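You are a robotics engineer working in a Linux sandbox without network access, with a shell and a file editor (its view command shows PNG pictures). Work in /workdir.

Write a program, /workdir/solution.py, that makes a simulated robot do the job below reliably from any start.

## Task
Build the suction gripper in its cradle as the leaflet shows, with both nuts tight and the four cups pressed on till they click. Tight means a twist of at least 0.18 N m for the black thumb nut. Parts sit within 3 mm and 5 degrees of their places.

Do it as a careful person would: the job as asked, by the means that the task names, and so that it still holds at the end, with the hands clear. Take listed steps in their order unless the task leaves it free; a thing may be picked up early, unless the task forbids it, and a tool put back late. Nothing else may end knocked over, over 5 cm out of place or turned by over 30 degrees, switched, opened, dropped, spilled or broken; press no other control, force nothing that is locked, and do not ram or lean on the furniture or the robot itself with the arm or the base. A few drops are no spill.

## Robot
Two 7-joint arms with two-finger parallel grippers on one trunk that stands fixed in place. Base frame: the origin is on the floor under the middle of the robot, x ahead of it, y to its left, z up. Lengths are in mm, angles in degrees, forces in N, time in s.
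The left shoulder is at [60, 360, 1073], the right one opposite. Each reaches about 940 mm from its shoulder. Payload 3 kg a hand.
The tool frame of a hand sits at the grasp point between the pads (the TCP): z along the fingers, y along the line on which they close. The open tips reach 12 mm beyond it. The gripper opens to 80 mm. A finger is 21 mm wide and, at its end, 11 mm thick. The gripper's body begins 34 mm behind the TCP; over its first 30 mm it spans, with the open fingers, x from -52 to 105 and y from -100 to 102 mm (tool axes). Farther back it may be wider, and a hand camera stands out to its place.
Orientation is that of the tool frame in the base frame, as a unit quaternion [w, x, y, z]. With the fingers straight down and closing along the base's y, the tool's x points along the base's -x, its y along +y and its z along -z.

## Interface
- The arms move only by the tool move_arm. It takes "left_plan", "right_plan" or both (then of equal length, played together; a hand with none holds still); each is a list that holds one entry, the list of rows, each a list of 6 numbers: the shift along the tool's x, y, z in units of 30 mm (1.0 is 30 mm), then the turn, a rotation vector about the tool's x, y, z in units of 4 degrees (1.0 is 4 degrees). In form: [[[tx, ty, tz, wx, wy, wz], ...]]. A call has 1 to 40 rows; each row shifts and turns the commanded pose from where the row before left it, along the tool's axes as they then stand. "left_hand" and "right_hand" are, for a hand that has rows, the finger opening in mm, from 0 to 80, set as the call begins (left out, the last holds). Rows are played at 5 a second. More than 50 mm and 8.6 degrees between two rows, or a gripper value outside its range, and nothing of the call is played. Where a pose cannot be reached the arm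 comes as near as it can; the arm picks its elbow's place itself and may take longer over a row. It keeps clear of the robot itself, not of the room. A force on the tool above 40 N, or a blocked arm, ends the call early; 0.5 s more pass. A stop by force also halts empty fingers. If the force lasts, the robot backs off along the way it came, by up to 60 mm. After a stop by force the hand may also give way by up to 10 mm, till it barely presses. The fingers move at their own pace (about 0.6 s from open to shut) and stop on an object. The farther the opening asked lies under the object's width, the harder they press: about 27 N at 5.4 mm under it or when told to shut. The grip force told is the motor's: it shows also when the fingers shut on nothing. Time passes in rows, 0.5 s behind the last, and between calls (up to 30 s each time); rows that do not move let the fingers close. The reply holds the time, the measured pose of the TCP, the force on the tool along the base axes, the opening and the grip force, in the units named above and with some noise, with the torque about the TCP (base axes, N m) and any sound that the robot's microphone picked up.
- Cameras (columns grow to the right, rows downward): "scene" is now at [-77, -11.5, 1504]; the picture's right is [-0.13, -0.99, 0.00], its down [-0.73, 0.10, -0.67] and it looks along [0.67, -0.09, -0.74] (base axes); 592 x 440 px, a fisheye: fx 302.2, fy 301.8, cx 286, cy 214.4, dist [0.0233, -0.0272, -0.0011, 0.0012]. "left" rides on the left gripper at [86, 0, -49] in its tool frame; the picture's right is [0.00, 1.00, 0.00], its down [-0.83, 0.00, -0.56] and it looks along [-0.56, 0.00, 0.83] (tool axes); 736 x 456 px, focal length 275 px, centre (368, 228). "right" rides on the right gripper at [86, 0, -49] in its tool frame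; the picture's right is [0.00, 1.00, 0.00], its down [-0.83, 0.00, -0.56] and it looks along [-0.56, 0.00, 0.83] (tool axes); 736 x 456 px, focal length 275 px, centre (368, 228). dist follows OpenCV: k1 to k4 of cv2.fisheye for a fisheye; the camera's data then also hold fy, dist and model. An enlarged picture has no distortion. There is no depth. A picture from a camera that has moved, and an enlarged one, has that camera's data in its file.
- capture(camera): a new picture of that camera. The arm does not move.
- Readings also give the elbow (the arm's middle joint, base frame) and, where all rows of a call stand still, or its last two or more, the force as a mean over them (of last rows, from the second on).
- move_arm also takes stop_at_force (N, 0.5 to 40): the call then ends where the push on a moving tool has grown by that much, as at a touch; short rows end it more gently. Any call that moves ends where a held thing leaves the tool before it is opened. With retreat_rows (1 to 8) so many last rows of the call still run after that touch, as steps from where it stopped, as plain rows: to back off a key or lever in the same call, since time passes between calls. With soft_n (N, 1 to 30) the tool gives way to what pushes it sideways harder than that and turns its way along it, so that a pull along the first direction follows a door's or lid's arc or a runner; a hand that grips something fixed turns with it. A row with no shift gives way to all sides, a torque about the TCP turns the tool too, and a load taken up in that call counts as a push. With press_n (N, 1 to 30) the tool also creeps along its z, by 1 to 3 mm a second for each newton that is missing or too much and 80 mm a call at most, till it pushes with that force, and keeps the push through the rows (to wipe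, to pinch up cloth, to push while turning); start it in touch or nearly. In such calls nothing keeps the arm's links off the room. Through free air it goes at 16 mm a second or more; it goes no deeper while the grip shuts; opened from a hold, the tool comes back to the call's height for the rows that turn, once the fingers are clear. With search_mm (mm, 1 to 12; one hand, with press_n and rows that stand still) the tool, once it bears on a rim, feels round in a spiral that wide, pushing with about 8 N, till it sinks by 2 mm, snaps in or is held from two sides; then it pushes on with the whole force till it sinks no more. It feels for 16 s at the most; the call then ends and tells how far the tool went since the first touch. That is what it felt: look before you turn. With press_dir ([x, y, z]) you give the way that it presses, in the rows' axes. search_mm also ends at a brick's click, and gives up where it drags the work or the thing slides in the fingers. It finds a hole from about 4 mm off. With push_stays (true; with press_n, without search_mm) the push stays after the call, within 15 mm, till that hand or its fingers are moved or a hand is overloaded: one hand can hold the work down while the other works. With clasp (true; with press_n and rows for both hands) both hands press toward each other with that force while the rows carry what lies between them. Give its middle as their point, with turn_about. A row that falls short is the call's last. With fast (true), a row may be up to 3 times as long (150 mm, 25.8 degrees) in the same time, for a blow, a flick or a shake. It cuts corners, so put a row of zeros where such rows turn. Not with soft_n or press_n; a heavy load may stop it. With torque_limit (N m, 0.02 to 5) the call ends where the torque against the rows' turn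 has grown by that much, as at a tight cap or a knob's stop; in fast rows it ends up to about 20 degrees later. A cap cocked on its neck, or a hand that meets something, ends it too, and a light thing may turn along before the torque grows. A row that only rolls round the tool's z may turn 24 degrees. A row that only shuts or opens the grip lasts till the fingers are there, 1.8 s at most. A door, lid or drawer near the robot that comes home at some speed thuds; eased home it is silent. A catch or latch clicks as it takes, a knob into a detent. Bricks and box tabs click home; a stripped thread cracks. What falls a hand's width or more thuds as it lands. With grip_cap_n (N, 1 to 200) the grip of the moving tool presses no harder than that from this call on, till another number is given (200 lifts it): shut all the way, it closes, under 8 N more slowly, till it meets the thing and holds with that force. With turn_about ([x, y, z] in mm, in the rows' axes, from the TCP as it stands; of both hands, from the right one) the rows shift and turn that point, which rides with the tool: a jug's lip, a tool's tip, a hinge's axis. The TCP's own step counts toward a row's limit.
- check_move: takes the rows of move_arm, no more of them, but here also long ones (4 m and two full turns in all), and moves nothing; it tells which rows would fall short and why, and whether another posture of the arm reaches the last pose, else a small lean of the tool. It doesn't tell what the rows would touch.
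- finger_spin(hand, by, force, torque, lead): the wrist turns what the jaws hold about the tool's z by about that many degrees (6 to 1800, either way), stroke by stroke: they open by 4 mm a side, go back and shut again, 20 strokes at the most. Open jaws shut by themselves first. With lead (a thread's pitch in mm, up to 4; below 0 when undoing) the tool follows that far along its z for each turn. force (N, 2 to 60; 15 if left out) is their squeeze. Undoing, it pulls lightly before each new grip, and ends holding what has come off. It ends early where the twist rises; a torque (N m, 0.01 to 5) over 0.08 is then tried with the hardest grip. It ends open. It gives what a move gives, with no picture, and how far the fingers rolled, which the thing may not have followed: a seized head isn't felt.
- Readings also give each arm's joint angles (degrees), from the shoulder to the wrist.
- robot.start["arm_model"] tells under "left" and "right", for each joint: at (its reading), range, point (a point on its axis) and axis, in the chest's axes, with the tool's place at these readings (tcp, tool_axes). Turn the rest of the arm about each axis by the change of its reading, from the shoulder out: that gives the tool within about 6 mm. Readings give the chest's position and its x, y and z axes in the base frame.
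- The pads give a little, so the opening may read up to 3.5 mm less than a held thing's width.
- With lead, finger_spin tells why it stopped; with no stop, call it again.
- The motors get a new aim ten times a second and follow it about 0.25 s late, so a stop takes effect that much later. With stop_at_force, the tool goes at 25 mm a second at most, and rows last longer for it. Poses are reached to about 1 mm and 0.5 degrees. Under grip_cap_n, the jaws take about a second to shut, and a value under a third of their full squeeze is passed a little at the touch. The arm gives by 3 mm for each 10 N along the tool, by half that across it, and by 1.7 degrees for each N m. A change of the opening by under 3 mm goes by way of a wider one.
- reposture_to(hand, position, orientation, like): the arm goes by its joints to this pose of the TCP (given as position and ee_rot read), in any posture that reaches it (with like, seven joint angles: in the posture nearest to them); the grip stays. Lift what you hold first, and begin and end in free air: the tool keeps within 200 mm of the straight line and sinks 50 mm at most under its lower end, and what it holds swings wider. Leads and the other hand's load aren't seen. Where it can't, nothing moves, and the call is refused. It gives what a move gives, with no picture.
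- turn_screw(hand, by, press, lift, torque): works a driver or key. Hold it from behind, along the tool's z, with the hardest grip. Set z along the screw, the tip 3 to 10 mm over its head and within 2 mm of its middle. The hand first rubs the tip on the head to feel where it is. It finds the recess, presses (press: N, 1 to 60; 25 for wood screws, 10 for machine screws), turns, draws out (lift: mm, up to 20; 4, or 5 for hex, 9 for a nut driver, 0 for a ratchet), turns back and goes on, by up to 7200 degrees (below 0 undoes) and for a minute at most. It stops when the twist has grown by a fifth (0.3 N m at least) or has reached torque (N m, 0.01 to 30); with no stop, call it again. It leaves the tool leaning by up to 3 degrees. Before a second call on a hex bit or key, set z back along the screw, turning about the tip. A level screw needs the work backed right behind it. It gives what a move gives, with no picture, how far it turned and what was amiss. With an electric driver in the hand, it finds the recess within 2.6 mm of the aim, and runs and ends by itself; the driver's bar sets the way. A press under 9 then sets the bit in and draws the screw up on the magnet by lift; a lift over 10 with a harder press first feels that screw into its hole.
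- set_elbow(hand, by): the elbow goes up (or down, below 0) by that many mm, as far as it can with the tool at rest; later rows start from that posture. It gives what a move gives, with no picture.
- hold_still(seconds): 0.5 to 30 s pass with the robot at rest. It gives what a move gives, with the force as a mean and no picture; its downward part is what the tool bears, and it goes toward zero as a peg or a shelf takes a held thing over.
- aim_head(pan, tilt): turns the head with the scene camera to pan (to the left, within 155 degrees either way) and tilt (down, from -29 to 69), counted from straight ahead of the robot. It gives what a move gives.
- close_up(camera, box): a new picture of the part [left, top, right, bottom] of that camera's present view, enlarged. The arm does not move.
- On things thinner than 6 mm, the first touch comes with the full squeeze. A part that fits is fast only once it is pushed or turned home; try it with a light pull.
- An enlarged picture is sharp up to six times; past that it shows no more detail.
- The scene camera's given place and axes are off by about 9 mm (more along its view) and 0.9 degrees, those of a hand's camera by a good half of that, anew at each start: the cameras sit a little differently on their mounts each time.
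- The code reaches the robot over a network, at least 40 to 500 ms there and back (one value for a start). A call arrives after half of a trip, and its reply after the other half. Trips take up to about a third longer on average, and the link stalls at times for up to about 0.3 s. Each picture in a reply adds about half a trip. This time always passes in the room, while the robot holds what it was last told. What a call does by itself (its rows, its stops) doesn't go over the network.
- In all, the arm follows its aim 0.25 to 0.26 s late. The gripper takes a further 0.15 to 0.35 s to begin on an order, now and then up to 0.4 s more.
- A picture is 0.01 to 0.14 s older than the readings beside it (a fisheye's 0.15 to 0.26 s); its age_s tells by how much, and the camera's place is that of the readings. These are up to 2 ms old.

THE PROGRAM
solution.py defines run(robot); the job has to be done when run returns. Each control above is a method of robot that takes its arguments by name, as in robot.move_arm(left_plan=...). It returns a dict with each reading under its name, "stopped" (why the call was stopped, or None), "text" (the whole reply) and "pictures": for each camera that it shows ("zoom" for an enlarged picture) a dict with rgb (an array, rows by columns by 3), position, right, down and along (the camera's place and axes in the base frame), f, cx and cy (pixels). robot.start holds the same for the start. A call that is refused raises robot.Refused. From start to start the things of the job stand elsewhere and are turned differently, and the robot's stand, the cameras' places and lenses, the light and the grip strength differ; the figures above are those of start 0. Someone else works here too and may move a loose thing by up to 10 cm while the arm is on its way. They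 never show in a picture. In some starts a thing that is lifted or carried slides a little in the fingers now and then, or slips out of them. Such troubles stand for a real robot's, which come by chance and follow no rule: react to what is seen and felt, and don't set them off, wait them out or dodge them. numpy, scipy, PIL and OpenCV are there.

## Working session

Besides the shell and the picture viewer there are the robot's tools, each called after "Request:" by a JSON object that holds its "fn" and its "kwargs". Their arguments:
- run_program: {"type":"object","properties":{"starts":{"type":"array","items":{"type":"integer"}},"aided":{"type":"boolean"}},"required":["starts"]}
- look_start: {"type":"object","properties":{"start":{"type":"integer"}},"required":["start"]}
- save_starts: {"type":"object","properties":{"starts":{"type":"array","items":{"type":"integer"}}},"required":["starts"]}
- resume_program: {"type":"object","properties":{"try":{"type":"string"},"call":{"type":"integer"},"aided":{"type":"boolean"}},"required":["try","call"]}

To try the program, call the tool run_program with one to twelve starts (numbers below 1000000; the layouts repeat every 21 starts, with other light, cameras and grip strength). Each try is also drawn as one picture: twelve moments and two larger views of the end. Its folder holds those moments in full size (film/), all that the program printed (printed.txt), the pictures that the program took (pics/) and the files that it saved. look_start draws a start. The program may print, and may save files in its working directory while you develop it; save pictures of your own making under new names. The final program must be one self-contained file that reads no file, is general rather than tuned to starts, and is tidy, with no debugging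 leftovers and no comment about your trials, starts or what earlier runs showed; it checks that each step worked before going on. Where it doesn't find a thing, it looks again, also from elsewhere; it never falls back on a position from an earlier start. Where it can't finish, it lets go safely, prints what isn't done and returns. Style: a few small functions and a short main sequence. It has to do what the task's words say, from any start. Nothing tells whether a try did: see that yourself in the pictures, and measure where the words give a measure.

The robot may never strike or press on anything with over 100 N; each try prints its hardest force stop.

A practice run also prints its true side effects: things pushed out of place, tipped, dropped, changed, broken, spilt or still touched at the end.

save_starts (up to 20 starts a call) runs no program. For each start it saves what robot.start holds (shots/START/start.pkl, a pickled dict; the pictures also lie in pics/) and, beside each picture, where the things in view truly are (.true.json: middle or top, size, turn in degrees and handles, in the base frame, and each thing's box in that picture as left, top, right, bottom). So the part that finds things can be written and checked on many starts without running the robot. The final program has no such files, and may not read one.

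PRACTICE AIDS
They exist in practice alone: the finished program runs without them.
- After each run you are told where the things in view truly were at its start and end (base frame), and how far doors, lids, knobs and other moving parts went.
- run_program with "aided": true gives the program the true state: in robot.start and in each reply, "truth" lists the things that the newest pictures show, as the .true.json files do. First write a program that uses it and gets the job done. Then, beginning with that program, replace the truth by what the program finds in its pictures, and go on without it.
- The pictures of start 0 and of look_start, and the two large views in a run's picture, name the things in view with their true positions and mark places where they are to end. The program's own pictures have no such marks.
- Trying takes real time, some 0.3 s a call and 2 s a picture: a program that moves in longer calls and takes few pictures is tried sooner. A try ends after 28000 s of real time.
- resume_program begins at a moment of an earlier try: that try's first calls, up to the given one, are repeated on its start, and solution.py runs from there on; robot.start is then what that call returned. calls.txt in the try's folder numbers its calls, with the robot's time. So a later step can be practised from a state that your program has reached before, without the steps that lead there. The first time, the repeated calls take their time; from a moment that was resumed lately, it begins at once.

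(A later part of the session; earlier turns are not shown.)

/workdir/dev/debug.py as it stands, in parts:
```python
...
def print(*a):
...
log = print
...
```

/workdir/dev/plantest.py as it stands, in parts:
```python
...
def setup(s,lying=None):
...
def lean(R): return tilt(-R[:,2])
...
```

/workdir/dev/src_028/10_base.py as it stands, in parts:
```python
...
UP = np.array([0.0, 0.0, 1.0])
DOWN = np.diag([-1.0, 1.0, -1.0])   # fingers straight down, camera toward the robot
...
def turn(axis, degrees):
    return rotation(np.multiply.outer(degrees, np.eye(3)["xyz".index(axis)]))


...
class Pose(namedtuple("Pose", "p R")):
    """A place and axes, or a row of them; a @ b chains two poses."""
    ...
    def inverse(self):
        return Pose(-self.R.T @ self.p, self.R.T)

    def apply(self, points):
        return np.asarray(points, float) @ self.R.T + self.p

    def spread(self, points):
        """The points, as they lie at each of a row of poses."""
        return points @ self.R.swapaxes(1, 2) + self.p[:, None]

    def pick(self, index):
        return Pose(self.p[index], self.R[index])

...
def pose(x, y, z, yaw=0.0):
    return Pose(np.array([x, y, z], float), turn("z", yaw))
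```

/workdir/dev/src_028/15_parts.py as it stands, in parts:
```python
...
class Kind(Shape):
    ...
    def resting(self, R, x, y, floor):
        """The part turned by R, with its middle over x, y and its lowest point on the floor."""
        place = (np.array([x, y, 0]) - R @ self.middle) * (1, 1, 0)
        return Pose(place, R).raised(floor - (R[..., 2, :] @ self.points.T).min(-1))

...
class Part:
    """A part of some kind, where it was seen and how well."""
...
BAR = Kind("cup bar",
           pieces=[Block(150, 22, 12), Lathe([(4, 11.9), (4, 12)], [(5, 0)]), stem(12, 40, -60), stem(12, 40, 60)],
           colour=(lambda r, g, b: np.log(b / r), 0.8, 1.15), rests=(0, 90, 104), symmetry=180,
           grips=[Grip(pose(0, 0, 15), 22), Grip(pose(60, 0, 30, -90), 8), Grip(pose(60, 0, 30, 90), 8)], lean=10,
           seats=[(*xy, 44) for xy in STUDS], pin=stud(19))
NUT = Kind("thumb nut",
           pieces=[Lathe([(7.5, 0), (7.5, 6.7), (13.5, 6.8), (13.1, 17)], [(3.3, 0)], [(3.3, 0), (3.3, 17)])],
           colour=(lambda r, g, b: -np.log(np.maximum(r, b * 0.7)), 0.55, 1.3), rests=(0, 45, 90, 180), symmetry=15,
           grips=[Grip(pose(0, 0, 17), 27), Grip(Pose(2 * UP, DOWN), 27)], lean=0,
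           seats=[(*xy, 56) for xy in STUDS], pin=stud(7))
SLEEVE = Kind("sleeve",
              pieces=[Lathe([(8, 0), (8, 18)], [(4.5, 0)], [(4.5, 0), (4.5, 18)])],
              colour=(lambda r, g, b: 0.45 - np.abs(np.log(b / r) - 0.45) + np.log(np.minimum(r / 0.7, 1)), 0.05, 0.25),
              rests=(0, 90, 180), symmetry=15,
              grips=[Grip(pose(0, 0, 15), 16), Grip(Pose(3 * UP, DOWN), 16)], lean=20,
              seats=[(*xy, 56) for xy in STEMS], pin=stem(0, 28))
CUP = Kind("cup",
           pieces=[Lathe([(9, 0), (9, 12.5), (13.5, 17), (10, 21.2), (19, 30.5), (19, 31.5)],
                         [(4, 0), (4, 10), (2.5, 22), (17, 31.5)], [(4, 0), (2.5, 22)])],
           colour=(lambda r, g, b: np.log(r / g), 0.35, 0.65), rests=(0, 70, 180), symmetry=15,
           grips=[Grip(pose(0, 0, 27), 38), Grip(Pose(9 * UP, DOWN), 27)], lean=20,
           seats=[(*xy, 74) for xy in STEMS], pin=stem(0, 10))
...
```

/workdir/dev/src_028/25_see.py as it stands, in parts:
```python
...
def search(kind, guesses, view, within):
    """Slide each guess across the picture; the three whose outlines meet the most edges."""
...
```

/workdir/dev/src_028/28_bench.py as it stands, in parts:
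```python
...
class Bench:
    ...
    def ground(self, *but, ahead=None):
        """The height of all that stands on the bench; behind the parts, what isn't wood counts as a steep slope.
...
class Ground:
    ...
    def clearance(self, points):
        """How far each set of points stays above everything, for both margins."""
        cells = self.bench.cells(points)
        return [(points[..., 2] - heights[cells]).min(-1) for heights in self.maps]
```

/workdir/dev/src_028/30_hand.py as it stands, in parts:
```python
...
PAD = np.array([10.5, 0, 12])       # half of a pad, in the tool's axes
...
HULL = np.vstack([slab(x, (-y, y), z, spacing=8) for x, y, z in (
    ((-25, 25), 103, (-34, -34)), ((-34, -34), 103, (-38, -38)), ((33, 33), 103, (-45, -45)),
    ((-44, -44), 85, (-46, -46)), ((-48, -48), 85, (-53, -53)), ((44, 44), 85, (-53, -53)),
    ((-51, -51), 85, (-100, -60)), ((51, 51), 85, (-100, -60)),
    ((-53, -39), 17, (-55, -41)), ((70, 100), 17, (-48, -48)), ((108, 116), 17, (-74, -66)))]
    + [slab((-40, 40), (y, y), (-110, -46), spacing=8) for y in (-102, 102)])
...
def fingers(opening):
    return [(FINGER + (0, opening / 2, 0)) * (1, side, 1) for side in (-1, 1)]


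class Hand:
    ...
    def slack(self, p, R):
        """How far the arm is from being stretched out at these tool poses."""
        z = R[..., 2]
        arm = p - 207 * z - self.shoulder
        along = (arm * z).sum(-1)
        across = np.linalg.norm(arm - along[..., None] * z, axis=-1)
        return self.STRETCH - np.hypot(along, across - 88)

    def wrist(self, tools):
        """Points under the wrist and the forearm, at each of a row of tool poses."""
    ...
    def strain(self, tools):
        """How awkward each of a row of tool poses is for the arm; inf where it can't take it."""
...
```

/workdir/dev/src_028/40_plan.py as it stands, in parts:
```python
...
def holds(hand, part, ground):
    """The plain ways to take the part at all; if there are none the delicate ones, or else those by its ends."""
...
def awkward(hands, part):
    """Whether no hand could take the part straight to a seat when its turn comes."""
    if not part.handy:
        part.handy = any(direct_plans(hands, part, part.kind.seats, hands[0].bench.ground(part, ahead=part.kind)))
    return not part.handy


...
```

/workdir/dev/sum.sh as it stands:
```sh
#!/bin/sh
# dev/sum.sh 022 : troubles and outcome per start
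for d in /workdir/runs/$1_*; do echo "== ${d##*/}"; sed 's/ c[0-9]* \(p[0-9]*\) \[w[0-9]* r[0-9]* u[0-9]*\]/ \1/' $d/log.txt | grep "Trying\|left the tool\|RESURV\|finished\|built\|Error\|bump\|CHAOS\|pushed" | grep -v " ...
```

Request:
{"fn": "run_program", "kwargs": {"starts": [108,109,110,111,112,113,114,115,116,117,118,119], "aided": true}}

```text
start 108: the program ran to its end; ended at 1860 s after 475 calls; force stops 0; side effects: none; picture: runs/028_start108/film.png
truly, at the start (base frame, mm): cup bar middle [885.0, 334.0, 760.0], turned 170.0 degrees; white sleeve middle [587.0, 262.0, 749.0], turned -13.0 degrees; white sleeve middle [609.0, 152.0, 749.0], turned -53.0 degrees; cup bar middle [674.0, -163.0, 760.0], turned -85.0 degrees; white sleeve middle [655.0, 335.0, 749.0], turned 35.0 degrees; white sleeve middle [605.0, 93.0, 747.0], turned -86.0 degrees; black thumb nut middle [813.0, 156.0, 748.0], turned 20.0 degrees; orange suction cup middle [549.0, -228.0, 756.0], turned -177.0 degrees; orange suction cup middle [560.0, -18.0, 756.0], turned -123.0 degrees; black thumb nut middle [620.0, -255.0, 748.0], turned -123.0 degrees; orange suction cup middle [729.0, -280.0, 764.0], turned -51.0 degrees; orange suction cup middle [903.0, -218.0, 756.0], turned -37.0 degrees; gripper beam middle [714.0, 12.0, 775.0], turned -90.0 degrees
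truly, at the end (base frame, mm): cup bar middle [714.0, 91.0, 804.0], turned 88.0 degrees; white sleeve middle [773.0, 89.0, 805.0], turned -13.0 degrees; white sleeve middle [773.0, -67.0, 805.0], turned -112.0 degrees; cup bar middle [713.0, -65.0, 804.0], turned -92.0 degrees; white sleeve middle [653.0, -63.0, 805.0], turned 5.0 degrees; white sleeve middle [654.0, 93.0, 805.0], turned -51.0 degrees; black thumb nut middle [714.0, 91.0, 804.0], turned 23.0 degrees; orange suction cup middle [654.0, 93.0, 830.0], turned -162.0 degrees; orange suction cup middle [653.0, -64.0, 830.0], turned -123.0 degrees; black thumb nut middle [713.0, -65.0, 804.0], turned -133.0 degrees; orange suction cup middle [773.0, -67.0, 830.0], turned -38.0 degrees; orange suction cup middle [774.0, 89.0, 830.0], turned -10.0 degrees
1853 c474 p151 [w1695 r1273 u167] The suction gripper is built.

start 109: the program ran to its end; ended at 1743 s after 468 calls; force stops 0; side effects: none; picture: runs/028_start109/film.png
truly, at the start (base frame, mm): cup bar middle [645.0, 263.0, 760.0], turned 51.0 degrees; white sleeve middle [781.0, 249.0, 757.0], turned -33.0 degrees; white sleeve middle [828.0, 123.0, 749.0], turned -93.0 degrees; cup bar middle [647.0, -177.0, 760.0], turned -97.0 degrees; white sleeve middle [559.0, 269.0, 749.0], turned -131.0 degrees; white sleeve middle [709.0, 369.0, 749.0], turned -103.0 degrees; black thumb nut middle [646.0, 163.0, 748.0], turned 5.0 degrees; orange suction cup middle [860.0, -152.0, 756.0], turned -53.0 degrees; orange suction cup middle [580.0, -60.0, 756.0], turned 158.0 degrees; black thumb nut middle [793.0, -382.0, 748.0], turned 105.0 degrees; orange suction cup middle [740.0, -247.0, 764.0], turned -72.0 degrees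; orange suction cup middle [653.0, -360.0, 756.0], turned -1.0 degrees; gripper beam middle [714.0, 12.0, 775.0], turned -90.0 degrees
truly, at the end (base frame, mm): cup bar middle [713.0, 90.0, 804.0], turned 91.0 degrees; white sleeve middle [774.0, -68.0, 805.0], turned -67.0 degrees; white sleeve middle [773.0, 91.0, 805.0], turned -65.0 degrees; cup bar middle [714.0, -66.0, 804.0], turned -91.0 degrees; white sleeve middle [653.0, 89.0, 805.0], turned -144.0 degrees; white sleeve middle [654.0, -65.0, 805.0], turned -142.0 degrees; black thumb nut middle [713.0, 90.0, 804.0], turned -32.0 degrees; orange suction cup middle [773.0, 91.0, 830.0], turned -2.0 degrees; orange suction cup middle [654.0, -65.0, 830.0], turned 113.0 degrees; black thumb nut middle [714.0, -66.0, 804.0], turned 112.0 degrees; orange suction cup middle [774.0, -68.0, 830.0], turned -72.0 degrees; orange suction cup middle [653.0, 88.0, 830.0], turned 29.0 degrees
1736 c467 p156 [w1635 r1198 u179] The suction gripper is built.

start 110: the program ran to its end; ended at 1725 s after 467 calls; force stops 0; side effects: none; picture: runs/028_start110/film.png
truly, at the start (base frame, mm): cup bar middle [657.0, 191.0, 760.0], turned -112.0 degrees; white sleeve middle [903.0, 151.0, 749.0], turned 5.0 degrees; white sleeve middle [764.0, 128.0, 749.0], turned 57.0 degrees; cup bar middle [631.0, -182.0, 760.0], turned -162.0 degrees; white sleeve middle [612.0, -48.0, 749.0], turned -132.0 degrees; white sleeve middle [847.0, 343.0, 749.0], turned -110.0 degrees; black thumb nut middle [639.0, 345.0, 748.0], turned 103.0 degrees; orange suction cup middle [753.0, -227.0, 756.0], turned 92.0 degrees; orange suction cup middle [926.0, -397.0, 756.0], turned -138.0 degrees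; black thumb nut middle [691.0, -437.0, 748.0], turned 27.0 degrees; orange suction cup middle [895.0, -197.0, 756.0], turned 89.0 degrees; orange suction cup middle [705.0, -363.0, 756.0], turned 133.0 degrees; gripper beam middle [749.0, -23.0, 775.0], turned -90.0 degrees
truly, at the end (base frame, mm): cup bar middle [749.0, 55.0, 804.0], turned -91.0 degrees; white sleeve middle [689.0, -99.0, 805.0], turned 83.0 degrees; white sleeve middle [809.0, 54.0, 805.0], turned 104.0 degrees; cup bar middle [748.0, -101.0, 804.0], turned 89.0 degrees; white sleeve middle [689.0, 55.0, 805.0], turned -133.0 degrees; white sleeve middle [808.0, -102.0, 805.0], turned 174.0 degrees; black thumb nut middle [750.0, 55.0, 804.0], turned 47.0 degrees; orange suction cup middle [688.0, -100.0, 830.0], turned 77.0 degrees; orange suction cup middle [809.0, 54.0, 830.0], turned -116.0 degrees; black thumb nut middle [749.0, -101.0, 804.0], turned 3.0 degrees; orange suction cup middle [689.0, 56.0, 830.0], turned 150.0 degrees; orange suction cup middle [808.0, -102.0, 830.0], turned 148.0 degrees
1718 c466 p144 [w1665 r1235 u181] The suction gripper is built.

start 111: the program ran to its end; ended at 1720 s after 432 calls; force stops 0; side effects: none; picture: runs/028_start111/film.png
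truly, at the start (base frame, mm): cup bar middle [663.0, 247.0, 760.0], turned 45.0 degrees; white sleeve middle [847.0, 167.0, 747.0], turned -63.0 degrees; white sleeve middle [612.0, 225.0, 749.0], turned -86.0 degrees; cup bar middle [666.0, -143.0, 760.0], turned -99.0 degrees; white sleeve middle [677.0, 146.0, 757.0], turned 157.0 degrees; white sleeve middle [762.0, 406.0, 749.0], turned -35.0 degrees; black thumb nut middle [610.0, -53.0, 748.0], turned 125.0 degrees; orange suction cup middle [757.0, -378.0, 756.0], turned -177.0 degrees; orange suction cup middle [819.0, -224.0, 764.0], turned 93.0 degrees; black thumb nut middle [631.0, 184.0, 748.0], turned -44.0 degrees; orange suction cup middle [650.0, -264.0, 756.0], turned -121.0 degrees; orange suction cup middle [663.0, -346.0, 756.0], turned 68.0 degrees; gripper beam middle [749.0, 47.0, 775.0], turned -90.0 degrees
truly, at the end (base frame, mm): cup bar middle [749.0, 125.0, 804.0], turned 90.0 degrees; white sleeve middle [809.0, -31.0, 805.0], turned 129.0 degrees; white sleeve middle [690.0, 126.0, 805.0], turned -85.0 degrees; cup bar middle [750.0, -31.0, 804.0], turned -90.0 degrees; white sleeve middle [810.0, 125.0, 805.0], turned 156.0 degrees; white sleeve middle [689.0, -30.0, 805.0], turned -64.0 degrees; black thumb nut middle [749.0, -31.0, 804.0], turned 127.0 degrees; orange suction cup middle [809.0, 125.0, 830.0], turned -132.0 degrees; orange suction cup middle [690.0, -30.0, 830.0], turned 108.0 degrees; black thumb nut middle [750.0, 125.0, 804.0], turned -55.0 degrees; orange suction cup middle [689.0, 126.0, 830.0], turned -110.0 degrees; orange suction cup middle [810.0, -31.0, 830.0], turned 53.0 degrees
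1713 c431 p136 [w1611 r1193 u159] The suction gripper is built.

start 112: the program ran to its end; ended at 1634 s after 420 calls; force stops 0; side effects: none; picture: runs/028_start112/film.png
truly, at the start (base frame, mm): cup bar middle [677.0, 146.0, 760.0], turned 169.0 degrees; white sleeve middle [827.0, 235.0, 749.0], turned 94.0 degrees; white sleeve middle [827.0, 43.0, 749.0], turned 124.0 degrees; cup bar middle [684.0, -304.0, 760.0], turned -90.0 degrees; white sleeve middle [563.0, -93.0, 749.0], turned -71.0 degrees; white sleeve middle [875.0, 71.0, 749.0], turned -78.0 degrees; black thumb nut middle [744.0, 32.0, 748.0], turned 77.0 degrees; orange suction cup middle [623.0, -493.0, 756.0], turned -33.0 degrees; orange suction cup middle [834.0, -258.0, 756.0], turned -35.0 degrees; black thumb nut middle [651.0, -411.0, 748.0], turned 127.0 degrees; orange suction cup middle [921.0, -493.0, 756.0], turned -93.0 degrees; orange suction cup middle [860.0, -410.0, 753.0], turned 87.0 degrees; gripper beam middle [714.0, -129.0, 775.0], turned -90.0 degrees
truly, at the end (base frame, mm): cup bar middle [713.0, -50.0, 804.0], turned -90.0 degrees; white sleeve middle [773.0, -51.0, 805.0], turned 110.0 degrees; white sleeve middle [860.0, -22.0, 749.0], turned 122.0 degrees; cup bar middle [713.0, -206.0, 804.0], turned 90.0 degrees; white sleeve middle [653.0, -50.0, 805.0], turned -55.0 degrees; white sleeve middle [654.0, -206.0, 805.0], turned 7.0 degrees; black thumb nut middle [713.0, -51.0, 804.0], turned 28.0 degrees; orange suction cup middle [623.0, -493.0, 756.0], turned -33.0 degrees; orange suction cup middle [834.0, -258.0, 756.0], turned -35.0 degrees; black thumb nut middle [713.0, -207.0, 804.0], turned 113.0 degrees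; orange suction cup middle [756.0, -537.0, 756.0], turned -77.0 degrees; orange suction cup middle [685.0, -704.0, 756.0], turned 82.0 degrees
("RESURVEY" in l for l in _lines) > 2: raise SystemError("debug cap")
                                                                            ^^^^^^^^^^^^^^^^^^^^^^^^^^^^^^
SystemError: debug cap

start 113: the program ran to its end; ended at 1795 s after 461 calls; force stops 0; side effects: none; picture: runs/028_start113/film.png
truly, at the start (base frame, mm): cup bar middle [621.0, 141.0, 760.0], turned 140.0 degrees; white sleeve middle [615.0, 44.0, 749.0], turned 31.0 degrees; white sleeve middle [848.0, 317.0, 749.0], turned 128.0 degrees; cup bar middle [623.0, -246.0, 760.0], turned -109.0 degrees; white sleeve middle [724.0, 108.0, 749.0], turned -158.0 degrees; white sleeve middle [571.0, 173.0, 749.0], turned 83.0 degrees; black thumb nut middle [641.0, 275.0, 748.0], turned 82.0 degrees; orange suction cup middle [602.0, -401.0, 756.0], turned -20.0 degrees; orange suction cup middle [816.0, -213.0, 756.0], turned 88.0 degrees; black thumb nut middle [919.0, -389.0, 748.0], turned 13.0 degrees; orange suction cup middle [743.0, -440.0, 756.0], turned -98.0 degrees; orange suction cup middle [878.0, -258.0, 756.0], turned -35.0 degrees; gripper beam middle [714.0, -59.0, 775.0], turned -90.0 degrees
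truly, at the end (base frame, mm): cup bar middle [714.0, 20.0, 804.0], turned 91.0 degrees; white sleeve middle [774.0, -136.0, 805.0], turned -45.0 degrees; white sleeve middle [773.0, 20.0, 805.0], turned 97.0 degrees; cup bar middle [714.0, -136.0, 804.0], turned -90.0 degrees; white sleeve middle [654.0, 19.0, 805.0], turned -159.0 degrees; white sleeve middle [654.0, -136.0, 805.0], turned 51.0 degrees; black thumb nut middle [714.0, 20.0, 804.0], turned 42.0 degrees; orange suction cup middle [654.0, -136.0, 830.0], turned 3.0 degrees; orange suction cup middle [774.0, -136.0, 830.0], turned 57.0 degrees; black thumb nut middle [714.0, -136.0, 804.0], turned 18.0 degrees; orange suction cup middle [654.0, 19.0, 830.0], turned -70.0 degrees; orange suction cup middle [773.0, 21.0, 830.0], turned -67.0 degrees
1788 c460 p147 [w1666 r1226 u177] The suction gripper is built.

start 114: the program ran to its end; ended at 1066 s after 294 calls; force stops 0; side effects: none; picture: runs/028_start114/film.png
truly, at the start (base frame, mm): cup bar middle [616.0, 369.0, 760.0], turned -130.0 degrees; white sleeve middle [814.0, 200.0, 749.0], turned -32.0 degrees; white sleeve middle [711.0, 445.0, 749.0], turned 119.0 degrees; cup bar middle [582.0, -139.0, 760.0], turned 177.0 degrees; white sleeve middle [661.0, 187.0, 749.0], turned 179.0 degrees; white sleeve middle [567.0, 102.0, 749.0], turned 171.0 degrees; black thumb nut middle [871.0, 339.0, 748.0], turned -152.0 degrees; orange suction cup middle [679.0, -328.0, 756.0], turned -111.0 degrees; orange suction cup middle [786.0, -243.0, 764.0], turned 85.0 degrees; black thumb nut middle [604.0, -306.0, 748.0], turned -30.0 degrees; orange suction cup middle [899.0, -276.0, 756.0], turned 95.0 degrees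; orange suction cup middle [717.0, -444.0, 756.0], turned -44.0 degrees; gripper beam middle [714.0, 12.0, 775.0], turned -90.0 degrees
truly, at the end (base frame, mm): cup bar middle [714.0, 91.0, 804.0], turned -90.0 degrees; white sleeve middle [814.0, 200.0, 749.0], turned -32.0 degrees; white sleeve middle [711.0, 445.0, 749.0], turned 119.0 degrees; cup bar middle [713.0, -65.0, 804.0], turned 90.0 degrees; white sleeve middle [661.0, 187.0, 749.0], turned 179.0 degrees; white sleeve middle [567.0, 102.0, 749.0], turned 171.0 degrees; black thumb nut middle [970.0, 346.0, 748.0], turned -157.0 degrees; orange suction cup middle [679.0, -328.0, 756.0], turned -111.0 degrees; orange suction cup middle [786.0, -243.0, 764.0], turned 85.0 degrees; black thumb nut middle [713.0, -65.0, 804.0], turned -25.0 degrees; orange suction cup middle [899.0, -276.0, 756.0], turned 95.0 degrees; orange suction cup middle [717.0, -444.0, 756.0], turned -44.0 degrees; gripper beam middle [714.0, 13.0, 775.0], turned -90.0 degrees
("RESURVEY" in l for l in _lines) > 2: raise SystemError("debug cap")
                                                                            ^^^^^^^^^^^^^^^^^^^^^^^^^^^^^^
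SystemError: debug cap

start 115: the program ran to its end; ended at 1772 s after 410 calls; force stops 0; side effects: none; picture: runs/028_start115/film.png
truly, at the start (base frame, mm): cup bar middle [608.0, 235.0, 760.0], turned 25.0 degrees; white sleeve middle [925.0, 287.0, 749.0], turned 115.0 degrees; white sleeve middle [679.0, 339.0, 749.0], turned -105.0 degrees; cup bar middle [639.0, -224.0, 760.0], turned 174.0 degrees; white sleeve middle [595.0, 131.0, 749.0], turned -146.0 degrees; white sleeve middle [728.0, 204.0, 749.0], turned 159.0 degrees; black thumb nut middle [761.0, 394.0, 748.0], turned 23.0 degrees; orange suction cup middle [564.0, -116.0, 756.0], turned 99.0 degrees; orange suction cup middle [919.0, -226.0, 756.0], turned 1.0 degrees; black thumb nut middle [557.0, -38.0, 748.0], turned 64.0 degrees; orange suction cup middle [832.0, -426.0, 756.0], turned -179.0 degrees; orange suction cup middle [556.0, -295.0, 756.0], turned -160.0 degrees; gripper beam middle [714.0, 12.0, 775.0], turned -90.0 degrees
truly, at the end (base frame, mm): cup bar middle [714.0, 90.0, 804.0], turned 90.0 degrees; white sleeve middle [774.0, -66.0, 805.0], turned -127.0 degrees; white sleeve middle [654.0, 90.0, 805.0], turned -136.0 degrees; cup bar middle [714.0, -66.0, 804.0], turned 90.0 degrees; white sleeve middle [654.0, -67.0, 805.0], turned -161.0 degrees; white sleeve middle [774.0, 90.0, 805.0], turned -156.0 degrees; black thumb nut middle [714.0, 90.0, 804.0], turned -19.0 degrees; orange suction cup middle [654.0, -66.0, 830.0], turned 99.0 degrees; orange suction cup middle [654.0, 90.0, 830.0], turned 61.0 degrees; black thumb nut middle [714.0, -66.0, 804.0], turned -18.0 degrees; orange suction cup middle [774.0, 90.0, 830.0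], turned -170.0 degrees; orange suction cup middle [774.0, -65.0, 830.0], turned -157.0 degrees
1764 c409 p130 [w1563 r1179 u138] The suction gripper is built.

start 116: the program ran to its end; ended at 1900 s after 484 calls; force stops 0; side effects: none; picture: runs/028_start116/film.png
truly, at the start (base frame, mm): cup bar middle [666.0, 160.0, 760.0], turned 59.0 degrees; white sleeve middle [667.0, 297.0, 749.0], turned 121.0 degrees; white sleeve middle [894.0, 298.0, 749.0], turned 155.0 degrees; cup bar middle [625.0, -219.0, 760.0], turned 107.0 degrees; white sleeve middle [590.0, 43.0, 749.0], turned -60.0 degrees; white sleeve middle [672.0, 244.0, 749.0], turned -14.0 degrees; black thumb nut middle [553.0, 14.0, 748.0], turned 78.0 degrees; orange suction cup middle [754.0, -236.0, 756.0], turned 7.0 degrees; orange suction cup middle [900.0, -371.0, 756.0], turned -49.0 degrees; black thumb nut middle [848.0, -247.0, 748.0], turned 48.0 degrees; orange suction cup middle [648.0, -387.0, 756.0], turned -126.0 degrees; orange suction cup middle [714.0, -446.0, 756.0], turned 147.0 degrees; gripper beam middle [714.0, -59.0, 775.0], turned -90.0 degrees
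truly, at the end (base frame, mm): cup bar middle [713.0, 20.0, 804.0], turned 90.0 degrees; white sleeve middle [654.0, -135.0, 805.0], turned 75.0 degrees; white sleeve middle [774.0, -136.0, 805.0], turned -23.0 degrees; cup bar middle [713.0, -136.0, 804.0], turned -90.0 degrees; white sleeve middle [773.0, 20.0, 805.0], turned -97.0 degrees; white sleeve middle [653.0, 20.0, 805.0], turned -29.0 degrees; black thumb nut middle [713.0, 20.0, 804.0], turned 86.0 degrees; orange suction cup middle [773.0, -136.0, 830.0], turned -9.0 degrees; orange suction cup middle [773.0, 20.0, 830.0], turned 26.0 degrees; black thumb nut middle [714.0, -136.0, 804.0], turned 58.0 degrees; orange suction cup middle [653.0, -136.0, 830.0], turned -110.0 degrees; orange suction cup middle [653.0, 20.0, 830.0], turned -166.0 degrees
1893 c483 p158 [w1722 r1285 u173] The suction gripper is built.

start 117: the program ran to its end; ended at 1674 s after 434 calls; force stops 0; side effects: none; picture: runs/028_start117/film.png
truly, at the start (base frame, mm): cup bar middle [655.0, 440.0, 760.0], turned 31.0 degrees; white sleeve middle [549.0, 228.0, 749.0], turned -67.0 degrees; white sleeve middle [612.0, 176.0, 749.0], turned 164.0 degrees; cup bar middle [741.0, -113.0, 760.0], turned -72.0 degrees; white sleeve middle [781.0, 371.0, 757.0], turned -75.0 degrees; white sleeve middle [718.0, 242.0, 749.0], turned 18.0 degrees; black thumb nut middle [622.0, 271.0, 748.0], turned 117.0 degrees; orange suction cup middle [931.0, -205.0, 756.0], turned 126.0 degrees; orange suction cup middle [586.0, -57.0, 756.0], turned 172.0 degrees; black thumb nut middle [607.0, -207.0, 748.0], turned -84.0 degrees; orange suction cup middle [883.0, -122.0, 756.0], turned 49.0 degrees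; orange suction cup middle [599.0, -301.0, 756.0], turned 75.0 degrees; gripper beam middle [714.0, 83.0, 775.0], turned -90.0 degrees
truly, at the end (base frame, mm): cup bar middle [715.0, 161.0, 804.0], turned 89.0 degrees; white sleeve middle [655.0, 161.0, 805.0], turned -68.0 degrees; white sleeve middle [774.0, 4.0, 805.0], turned 148.0 degrees; cup bar middle [714.0, 5.0, 804.0], turned 89.0 degrees; white sleeve middle [654.0, 6.0, 805.0], turned -136.0 degrees; white sleeve middle [775.0, 161.0, 805.0], turned 51.0 degrees; black thumb nut middle [714.0, 161.0, 804.0], turned 89.0 degrees; orange suction cup middle [774.0, 4.0, 830.0], turned 5.0 degrees; orange suction cup middle [654.0, 5.0, 830.0], turned 171.0 degrees; black thumb nut middle [713.0, 5.0, 804.0], turned -94.0 degrees; orange suction cup middle [775.0, 160.0, 830.0], turned 139.0 degrees; orange suction cup middle [655.0, 161.0, 830.0], turned 121.0 degrees
1668 c433 p136 [w1545 r1149 u146] The suction gripper is built.

start 118: the program ran to its end; ended at 1759 s after 431 calls; force stops 0; side effects: none; picture: runs/028_start118/film.png
truly, at the start (base frame, mm): cup bar middle [641.0, 86.0, 760.0], turned -78.0 degrees; white sleeve middle [715.0, 336.0, 749.0], turned -65.0 degrees; white sleeve middle [598.0, 240.0, 749.0], turned -162.0 degrees; cup bar middle [723.0, -248.0, 760.0], turned -65.0 degrees; white sleeve middle [556.0, -15.0, 749.0], turned -48.0 degrees; white sleeve middle [913.0, 118.0, 749.0], turned -141.0 degrees; black thumb nut middle [675.0, 220.0, 748.0], turned 20.0 degrees; orange suction cup middle [608.0, -343.0, 756.0], turned -64.0 degrees; orange suction cup middle [863.0, -250.0, 756.0], turned 42.0 degrees; black thumb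 nut middle [579.0, -103.0, 748.0], turned 155.0 degrees; orange suction cup middle [668.0, -481.0, 756.0], turned 71.0 degrees; orange suction cup middle [842.0, -468.0, 756.0], turned -165.0 degrees; gripper beam middle [714.0, -59.0, 775.0], turned -90.0 degrees
truly, at the end (base frame, mm): cup bar middle [714.0, 19.0, 804.0], turned -91.0 degrees; white sleeve middle [775.0, 18.0, 805.0], turned -100.0 degrees; white sleeve middle [653.0, -136.0, 805.0], turned 166.0 degrees; cup bar middle [713.0, -137.0, 804.0], turned 89.0 degrees; white sleeve middle [655.0, 21.0, 805.0], turned -35.0 degrees; white sleeve middle [773.0, -138.0, 805.0], turned -81.0 degrees; black thumb nut middle [714.0, 19.0, 804.0], turned -21.0 degrees; orange suction cup middle [653.0, -135.0, 830.0], turned -50.0 degrees; orange suction cup middle [774.0, 18.0, 830.0], turned 71.0 degrees; black thumb nut middle [713.0, -137.0, 804.0], turned 68.0 degrees; orange suction cup middle [773.0, -138.0, 830.0], turned 100.0 degrees; orange suction cup middle [654.0, 21.0, 830.0], turned -119.0 degrees
1752 c430 p136 [w1567 r1175 u149] The suction gripper is built.

start 119: the program ran to its end; ended at 1581 s after 388 calls; force stops 0; side effects: none; picture: runs/028_start119/film.png
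truly, at the start (base frame, mm): cup bar middle [561.0, 193.0, 760.0], turned -168.0 degrees; white sleeve middle [715.0, 200.0, 749.0], turned -1.0 degrees; white sleeve middle [770.0, 122.0, 757.0], turned -103.0 degrees; cup bar middle [599.0, -116.0, 760.0], turned 34.0 degrees; white sleeve middle [795.0, 288.0, 757.0], turned 80.0 degrees; white sleeve middle [686.0, 169.0, 749.0], turned -34.0 degrees; black thumb nut middle [587.0, 344.0, 748.0], turned -63.0 degrees; orange suction cup middle [694.0, -248.0, 756.0], turned -4.0 degrees; orange suction cup middle [871.0, -314.0, 756.0], turned -152.0 degrees; black thumb nut middle [596.0, -220.0, 748.0], turned 56.0 degrees; orange suction cup middle [629.0, -390.0, 756.0], turned 4.0 degrees; orange suction cup middle [837.0, -131.0, 756.0], turned 47.0 degrees; gripper beam middle [714.0, 12.0, 775.0], turned -90.0 degrees
truly, at the end (base frame, mm): cup bar middle [713.0, 90.0, 804.0], turned -90.0 degrees; white sleeve middle [773.0, 90.0, 805.0], turned 30.0 degrees; white sleeve middle [653.0, -66.0, 805.0], turned 107.0 degrees; cup bar middle [713.0, -66.0, 804.0], turned 90.0 degrees; white sleeve middle [774.0, -67.0, 805.0], turned 21.0 degrees; white sleeve middle [654.0, 90.0, 805.0], turned -18.0 degrees; black thumb nut middle [714.0, 90.0, 804.0], turned -117.0 degrees; orange suction cup middle [653.0, -66.0, 830.0], turned 11.0 degrees; orange suction cup middle [653.0, 90.0, 830.0], turned -92.0 degrees; black thumb nut middle [714.0, -66.0, 804.0], turned 45.0 degrees; orange suction cup middle [773.0, -67.0, 830.0], turned 19.0 degrees; orange suction cup middle [773.0, 90.0, 830.0], turned 2.0 degrees
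1574 c387 p127 [w1448 r1078 u131] The suction gripper is built.
```

```bash
cd /workdir; dev/sum.sh 028 150 | grep -v "pushed\|built"; for s in 112 114; do grep -v "felt\|press\|spin\|seat\|load\|shut\|grasp\|on_pin\|pulled" runs/028_start$s/log.txt | sed 's/ c[0-9]* \(p[0-9]*\) \[w[0-9]* r[0-9]* u[0-9]*\]/ \1/' | grep -B12 -A4 -m1 RESURVEY | cut -c1-140; done
```

```text
== 028_start108
1352 p106    ! stopped in row 8 (right hand): the held thing left the tool
1439 p115    ! stopped in row 14 (right hand): the held thing left the tool
== 028_start109
 362 p53 the sleeve has been moved.
1122 p96    ! stopped in row 40 (left hand): the held thing left the tool
1196 p105    ! stopped in row 34 (left hand): the held thing left the tool
== 028_start110
 459 p59    ! stopped in row 12 (left hand): the held thing left the tool
== 028_start111
== 028_start112
1353 p108 the sleeve has been moved.
1391 p112 RESURVEY [(cup,[623 -493],1.00,0) (cup,[834 -258],1.00,0) (cup,[756 -537],1.00,0) (cup,[685 -704],1.00,0) (eve,[860 -21],1.00,0)]
1505 p132 RESURVEY [(cup,[623 -493],1.00,0) (cup,[834 -258],1.00,0) (cup,[756 -537],1.00,0) (cup,[685 -704],1.00,0) (eve,[860 -22],1.00,0)]
1620 p152 RESURVEY [(cup,[623 -493],1.00,0) (cup,[834 -258],1.00,0) (cup,[756 -537],1.00,0) (cup,[685 -704],1.00,0) (eve,[860 -22],1.00,0)]
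    if _state["clock"] > LIMIT or sum("RESURVEY" in l for l in _lines) > 2: raise SystemError("debug cap")
SystemError: debug cap
== 028_start113
1519 p124    ! stopped in row 10 (right hand): the held thing left the tool
== 028_start114
 369 p53 the thumb nut has been moved.
 740 p73 RESURVEY [(cup,[717 -444],1.00,0) (cup,[679 -327],1.00,0) (cup,[899 -276],1.00,0) (cup,[786 -243],1.00,0) (eve,[567 102],1.00,0) (eve,[661 18
 903 p100 RESURVEY [(cup,[717 -444],1.00,0) (cup,[679 -327],1.00,0) (cup,[899 -276],1.00,0) (cup,[786 -243],1.00,0) (eve,[567 102],1.00,0) (eve,[661 1
1057 p124 RESURVEY [(cup,[717 -444],1.00,0) (cup,[679 -327],1.00,0) (cup,[899 -276],1.00,0) (cup,[786 -243],1.00,0) (eve,[567 102],1.00,0) (eve,[661 1
    if _state["clock"] > LIMIT or sum("RESURVEY" in l for l in _lines) > 2: raise SystemError("debug cap")
SystemError: debug cap
== 028_start115
== 028_start116
 467 p58    ! stopped in row 14 (right hand): the held thing left the tool
 608 p73 bump [ 0.24 -0.26  4.6 ] [0.50 0.40 1.50] [-0.02 0.01 -0.01]
 608 p73 the hand met something beside the cup bar.
 648 p78    ! stopped in row 8 (right hand): the held thing left the tool
1448 p121    ! stopped in row 27 (left hand): the held thing left the tool
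== 028_start117
== 028_start118
== 028_start119
 911 p83 PLAN thumb nut right (0,-78,56) from 650,-411 t0 e9 lean0 roll4 slack198 open45
 928 p86 unmoved 0.76 [ 0.05 -0.14  0.14] T:nut 651,-411,748 t0
1145 p89 PLAN sleeve right (-60,78,56) from 563,-92 t0 e5 lean0 roll-12 slack220 open34
1162 p92 unmoved 0.88 [-0.26 -0.26 -0.24] T:eve 563,-93,749 t0
1208 p95 PLAN sleeve left (60,78,56) from 826,235 t0 e39 lean9 roll-5 slack37 open34
1226 p98 unmoved 0.87 [-0.2   0.31 -0.46] T:eve 827,235,749 t0
1271 p101 PLAN sleeve left (-60,-78,56) from 780,303 t0 e48 lean9 roll4 slack94 open34
1290 p104 unmoved 0.80 [-0.38  0.1  -0.15] T:eve 780,304,749 t0
1345 p107 PLAN sleeve left [588.  64.] from 826,43 t0 e55 lean20 roll7 slack10 open34
1353 p108 unmoved 0.09 [-0.01  0.01 -0.01] T:eve 860,-22,749 t0
1353 p108 Trying again: the sleeve has been moved.
1391 p112 locate sleeve 0.83 2 [860.41 -21.45 748.03] 179.36 T:eve 860,-22,749 t0
1391 p112 RESURVEY [(cup,[623 -493],1.00,0) (cup,[834 -258],1.00,0) (cup,[756 -537],1.00,0) (cup,[685 -704],1.00,0) (eve,[860 -21],1.00,0)]
1492 p129    ! right hand out of reach, approached as far as the arm can: row 7 (row 7: joint 1 at its end (1 is at the shoulder); short by 
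1505 p132 locate sleeve 0.74 2 [860.14 -21.53 748.39] 1.65 T:eve 860,-22,749 t0
1505 p132 RESURVEY [(cup,[623 -493],1.00,0) (cup,[834 -258],1.00,0) (cup,[756 -537],1.00,0) (cup,[685 -704],1.00,0) (eve,[860 -22],1.00,0)]
1590 p144    ! right hand out of reach, approached as far as the arm can: row 7 (row 7: joint 1 at its end (1 is at the shoulder); short by 
 314 p48 locate cup bar 0.79 2 [616.07 369.29 759.21] 0.37 T:bar 616,369,760 t0
 332 p50 locate sleeve 0.84 2 [711.4  445.26 748.24] 0.75 T:eve 711,445,749 t0
 354 p52 locate cup 0.77 2 [ 785.97 -242.62  764.12] 0.94 T:cup 786,-243,764 t0
 364 p52 PLAN thumb nut left [804. 400.] from 871,338 t0 e34 lean10 roll31 slack13 open45
 369 p53 unmoved 0.08 [-0.01  0.01 -0.01] T:nut 970,346,748 t0
 369 p53 Trying again: the thumb nut has been moved.
 390 p55 PLAN cup bar right (0,-78,44) from 582,-139 t0 e10 lean0 roll19 slack223 open40
 405 p58 unmoved 0.72 [0.21 0.04 0.4 ] T:bar 582,-139,760 t0
 451 p61 PLAN cup bar left (0,78,44) from 616,369 t0 e15 lean0 roll4 slack234 open40
 467 p64 unmoved 0.78 [-0.01 -0.19 -0.35] T:bar 616,369,760 t0
 516 p67 PLAN thumb nut right (0,-78,56) from 603,-306 t0 e11 lean0 roll-5 slack244 open45
 533 p70 unmoved 0.74 [ 0.42 -0.02  0.46] T:nut 604,-306,748 t0
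 740 p73 RESURVEY [(cup,[717 -444],1.00,0) (cup,[679 -327],1.00,0) (cup,[899 -276],1.00,0) (cup,[786 -243],1.00,0) (eve,[567 102],1.00,0) (e
 860 p94 locate thumb nut 0.14 3 [829.   238.01 753.55] 52.96 T:eve 814,200,749 t0
 883 p97 locate thumb nut 0 3 None None T:eve 814,200,749 t0
 903 p100 locate thumb nut 0 3 None None T:eve 814,200,749 t0
 903 p100 RESURVEY [(cup,[717 -444],1.00,0) (cup,[679 -327],1.00,0) (cup,[899 -276],1.00,0) (cup,[786 -243],1.00,0) (eve,[567 102],1.00,0) (
```

```bash
cd /workdir && python3 - <<'E'
import glob,re,json,numpy as np
n=0;N=0
for f in sorted(glob.glob('runs/019_*/log.txt')+glob.glob('runs/02[2-9]_*/log.txt')):
    N+=1; L=open(f).read().split('\n'); k=0
    for i,l in enumerate(L):
        if 'PLAN' in l: plan=l; k+=1
        if 'has been moved' in l:
            m=re.search(r'PLAN (.*?) (left|right) .* from (-?\d+),(-?\d+)',plan); a=np.array(m.groups()[2:],float)
            T=[re.search(r'T:(\w+) (-?\d+),(-?\d+),(\d+) t(\d+)',x) for x in L[i-1:i+6] if ('locate '+m[1]+' ' in x or 'unmoved' in x)]
            T=[t for t in T if t and t[1]==m[1][-3:]]
            if not T: print(f[5:17],m[1],a,'?'); continue
            t=T[-1]; b=np.array(t.groups()[1:3],float); d=b-a
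            print(f[5:17].split('/')[0],'plan#%d'%k,m[1][-3:],m[2][0],a.astype(int),'d',d.astype(int),'%.0f @%.0f'%(np.hypot(*d),np.degrees(np.arctan2(d[1],d[0]))),'t'+t[5], 'r=%.0f'%np.hypot(b[0]-60,abs(b[1])-360))
print(N)
E
```

```text
019_start11 plan#3 bar l [665 159] d [-30  60] 67 @117 t0 r=592
019_start12 plan#2 cup r [ 882 -122] d [47 88] 100 @62 t180 r=928
019_start14 plan#9 eve l [795 288] d [-19 -24] 31 @-128 t0 r=722
019_start2 plan#2 bar l [642 253] d [25 82] 86 @73 t0 r=608
019_start5 plan#2 cup r [ 894 -197] d [ 33 -38] 50 @-49 t180 r=876
019_start6 plan#12 eve l [688 299] d [-78  35] 85 @156 t0 r=551
019_start9 plan#6 eve l [660 186] d [-64 -26] 69 @-158 t0 r=572
022_start44 plan#9 eve r [634 159] d [-32 -49] 59 @-123 t0 r=597
022_start50 plan#9 eve r [615  44] d [-53  25] 59 @155 t0 r=580
022_start55 plan#10 eve l [714 336] d [66 65] 93 @45 t0 r=721
023_start56 plan#11 cup r [ 629 -390] d [39 69] 79 @61 t180 r=609
023_start58 plan#9 cup r [706 -64] d [99 10] 100 @6 t180 r=805
023_start60 plan#1 cup r [ 921 -286] d [-77 194] 209 @112 t0 r=829
023_start64 plan#4 nut r [ 623 -229] d [  0 -76] 76 @-90 t0 r=566
023_start66 plan#1 cup r [ 903 -217] d [-11 -34] 36 @-108 t180 r=839
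023_start67 plan#3 bar r [ 646 -176] d [-38 -45] 59 @-130 t0 r=565
024_start69 plan#11 eve l [684 422] d [ -9 -73] 74 @-97 t0 r=615
024_start71 plan#10 cup r [ 815 -212] d [65 35] 74 @28 t70 r=840
024_start75 plan#10 eve l [780 370] d [ -4 -29] 29 @-98 t0 r=716
025_start80 plan#8 bar l [651 341] d [ 0 79] 79 @90 t0 r=594
025_start81 plan#4 bar l [729 424] d [-16  50] 52 @108 t0 r=663
025_start84 plan#11 eve l [566   8] d [83 55] 100 @34 t0 r=660
025_start84 plan#24 cup l [ 598 -233] d [-13 -16] 21 @-129 t70 r=537
025_start87 plan#4 bar l [869 354] d [ 62 -41] 74 @-33 t0 r=872
026_start101 plan#2 eve l [823 196] d [123 225] 256 @61 t0 r=888
026_start91 plan#9 eve r [563 -93] d [ 3 81] 81 @88 t0 r=614
026_start92 plan#2 bar r [621 140] d [   2 -386] 386 @-90 t0 r=574
027_start104 plan#13 eve l [771 353] d [-44 -46] 64 @-134 t0 r=669
027_start105 plan#15 eve r [ 755 -295] d [-84 -19] 86 @-167 t0 r=613
027_start106 plan#8 eve l [564 184] d [-8 88] 88 @95 t0 r=504
028_start109 plan#1 eve l [827 122] d [-39  46] 60 @130 t0 r=753
028_start112 plan#12 eve l [826  43] d [ 34 -65] 73 @-62 t0 r=868
028_start114 plan#1 nut l [871 338] d [99  8] 99 @5 t0 r=910
88
```

```bash
cd /workdir && sed -n 40,80p dev/plantest.py; ls shots; cat > /tmp/reach.py <<'E'
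src=open('/workdir/dev/plantest.py').read().split('def lean(')[0]; exec(src)
rng=np.random.default_rng(int(sys.argv[1])); out=[]
for s in range(20)[int(sys.argv[1])::2]:
    b,hands=setup(s)
    for part in list(b.loose):
        r=min(np.linalg.norm((part.middle-h.shoulder)[:2]) for h in hands)
        if part.tilt>15: continue
        awk=awkward(hands,part)
        for _ in range(24 if r>760 else 8):
            d=rng.uniform(30,100)*turn('z',rng.uniform(0,360))[:,0]
            R=part.pose.R if part.kind is not CUP else turn('x',180)
            q=Part(part.kind,part.kind.resting(R,*(part.middle+d)[:2],740))
            g=b.ground(part)
            if g.clearance(q.points[None]*(1,1,0)+741*UP)[0][0]<0 and b.cradle.inverse().apply(q.middle)[0]<225 or q.middle[0]<535: continue
            r2=min(np.linalg.norm((q.middle-h.shoulder)[:2]) for h in hands)
            others=[p for p in b.loose]
            early=any(holds(h,q,b.ground(*others)) for h in hands)
            late=early and any(holds(h,q,b.ground(*others,ahead=part.kind)) for h in hands) if not awk else early
            out.append((s,part.kind.name,r,r2,awk,early,late,1/(24 if r>760 else 8),b.cradle.inverse().apply(q.middle)[:2],q.middle[:2]))
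pickle.dump(out,open(f'/tmp/reach{sys.argv[1]}.pkl','wb'))
E
export OMP_NUM_THREADS=1; time (timeout 560 python3 /tmp/reach.py 0 & timeout 560 python3 /tmp/reach.py 1; wait)
```

```text
                seats.remove(p.seat); b.mounted.append(Part(k,b.cradle@pose(*p.seat))); out.append(c)
            else:
                e,t=onto_spot(p.hand,p.hold,p.spot,g); 
                b.loose.append(Part(p.part.kind,p.part.kind.released(t)))
                out.append(f'[{c}w{p.hold.width} s{p.hand.slack(*p.hold.tool):.0f} {p.part.middle[0]:.0f},{p.part.middle[1]:.0f}>{lean((t@p.hold.held.inverse()).R):.0f}/{tilt(t.R[:,2]):.0f} @{p.spot[0]:.0f},{p.spot[1]:.0f}]')
        if n==12 and seats: out.append('LOOP'); break
    print(s,'%.0fs'%(time.time()-t0),' '.join(out),flush=True)
def mover(seed):
    rng=np.random.default_rng(seed)
    def f(b):
        for _ in range(200):
            q=b.loose[rng.integers(len(b.loose))]
            if q.kind is BAR: continue
            a=rng.uniform(0,360); xy=q.middle[:2]+rng.uniform(40,100)*turn('z',a)[:2,0]
            rest=180 if rng.random()<.6 else rng.choice(q.kind.rests[1:])
            new=Part(q.kind,settled(q.kind,q.kind.resting(turn('z',rng.uniform(0,360))@turn('x',rest),*xy,740)))
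            g=b.ground(q)
            if b.within(new.middle) and g.room[b.cells(new.points)].min()>3:
                b.forget(q); b.loose.append(new); print('  moved',q.kind.name,rest,xy.round(),'r%.0f'%np.hypot(xy[0]-60,abs(xy[1])-360),flush=True); return
    return f
if __name__=='__main__':
    for s in map(int,sys.argv[1:]): sim(s%20,shake=mover(s) if s>=20 else None)
0
1
10
11
12
13
14
15
16
17
18
19
2
22
3
4
43
5
6
7
8
9
real	9m20.025s
user	18m2.308s
sys	0m19.423s
```

```bash
cd /workdir && cat > /tmp/reach.py <<'E'
src=open('/workdir/dev/plantest.py').read().split('def lean(')[0]; exec(src)
rng=np.random.default_rng(0); P={};ex=[];N=0
for s in range(20):
    b,hands=setup(s)
    for part in b.loose:
        N+=1
        d=rng.uniform(30,110,2000).clip(0,100)[:,None]*turn('z',rng.uniform(0,360,2000))[:,:,0]
        q=part.middle+d; r=np.hypot(q[:,0]-60,abs(q[:,1])-360)
        ex.append(r); P[part.kind.name]=P.get(part.kind.name,0)+(r>890).mean()
ex=np.concatenate(ex); print(N,{k:round(v/N,4) for k,v in P.items()})
for lim in (880,890,900,920,940,960): print(lim,(ex>lim).mean().round(4),(0.37*(ex>lim).mean()).round(4))
b,hands=setup(1); g=b.ground(*b.loose); b.bare[:]=True; g=b.ground(*b.loose)
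for k,t in ((BAR,0),(NUT,0),(SLEEVE,0),(CUP,0),(CUP,180),(SLEEVE,90),(CUP,70)):
    lo,hi=850,990
    while hi-lo>1.5:
        m=(lo+hi)/2; q=Part(k,k.resting(turn('z',30)@turn('x',t),60+m,-560+0*m,740)); q=Part(k,k.resting(turn('z',30)@turn('x',t),60+np.sqrt(m*m-200**2),-560,740))
        if holds(hands[1],q,g): lo=m
        else: hi=m
    print(k.name,t,lo)
E
OMP_NUM_THREADS=1 python3 /tmp/reach.py
```

```text
240 {'cup bar': np.float64(0.0005), 'sleeve': np.float64(0.0137), 'thumb nut': np.float64(0.0018), 'cup': np.float64(0.0238)}
880 0.0499 0.0185
890 0.0399 0.0148
900 0.031 0.0115
920 0.0164 0.0061
940 0.007 0.0026
960 0.002 0.0008
cup bar 0 916.71875
thumb nut 0 894.84375
sleeve 0 893.75
cup 0 897.03125
cup 180 895.9375
sleeve 90 867.5
cup 70 872.96875
```

```bash
cd /workdir && cat > /tmp/b112.py <<'E'
src=open('/workdir/dev/plantest.py').read().split('def lean(')[0]; exec(src)
b,hands=setup(7); b.loose=[]; b.bare[:]=True
b.mounted=[Part(k,b.cradle@pose(*s)) for k in (BAR,NUT) for s in k.seats]+[Part(SLEEVE,b.cradle@pose(*s)) for s in SLEEVE.seats if s[:2]!=(60,-78)]
g=b.ground(); q=Part(SLEEVE,pose(860,-22,740))
for h in hands:
    res=[]
    for lean in range(-46,47,2):
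      for short,high in ((0,0),(6,0),(6,8),(8,10),(0,10)):
        R=turn('y',lean)@DOWN
        grasp=SLEEVE.grips[0].pose@Pose(np.array([short*np.sign(lean),0,high+np.abs(R[2])@PAD-PAD[2]]),R)
        tools=q.pose@Pose(np.zeros(3),turn('z',np.arange(0,360,3)))@grasp
        st=h.strain(tools); ok=st<np.inf
        if not ok.any(): continue
        t=tools.pick(ok); near=g.clearance(t.spread(np.vstack([*fingers(25),HULL])))[0]; w=g.clearance(h.wrist(t))[1]
        i=np.minimum(near,w).argmax(); res.append((round(min(near[i],w[i]),1),lean,short,high,np.arange(0,360,3)[ok][i],round(near[i],1),round(w[i],1),round(h.slack(*t.pick(i)),1)))
    print(h.name,*[tuple(map(float,r)) for r in sorted(res,reverse=True)[:6]],sep='\n  ')
# map of where an upright sleeve / inverted cup can be taken behind the full build
for s in (7,1,18):
  b,hands=setup(s); b.loose=[]; b.bare[:]=True
  b.mounted=[Part(k,b.cradle@pose(*s)) for k in (BAR,NUT,SLEEVE) for s in k.seats]; g=b.ground(); print(b.cradle.p)
  for x in (180,150,120,95):
    print('%4d '%x+''.join('#' if not any(holds(h,Part(SLEEVE,b.cradle@pose(x,y,0)),g) for h in hands) else '.' for y in range(210,-211,-30)))
E
OMP_NUM_THREADS=1 timeout 560 python3 /tmp/b112.py
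```

```text
left
  (-23.8, -46.0, 8.0, 10.0, 303.0, -23.8, 36.5, 1.1)
  (-28.1, -36.0, 8.0, 10.0, 336.0, -28.1, 26.6, 3.8)
  (-32.2, -42.0, 8.0, 10.0, 306.0, -32.2, 49.7, 0.4)
  (-33.1, -44.0, 8.0, 10.0, 306.0, -33.1, 42.3, 2.0)
  (-34.9, -38.0, 8.0, 10.0, 312.0, -34.9, 64.5, 0.4)
  (-35.8, -34.0, 8.0, 10.0, 336.0, -35.8, 27.0, 1.5)
right
  (-5.3, 28.0, 0.0, 10.0, 189.0, -5.3, 19.6, 0.6)
  (-7.5, 24.0, 6.0, 8.0, 201.0, -7.5, 21.6, 0.4)
  (-8.1, 30.0, 0.0, 10.0, 189.0, -8.1, 17.4, 3.9)
  (-11.0, 32.0, 0.0, 10.0, 192.0, -11.0, 15.0, 7.6)
  (-11.7, 26.0, 6.0, 8.0, 195.0, -11.7, 19.7, 3.7)
  (-11.9, 24.0, 8.0, 10.0, 192.0, -11.9, 23.6, 1.6)
[ 714. -129.  740.]
 180 ..###..........
 150 ...##..........
 120 ...###.........
  95 ....##.........
[714.  83. 740.]
 180 ........####...
 150 ........####...
 120 ........###....
  95 .....#...##....
[749.  47. 740.]
 180 ..############.
 150 ....#########..
 120 ....########...
  95 ....#######....
```

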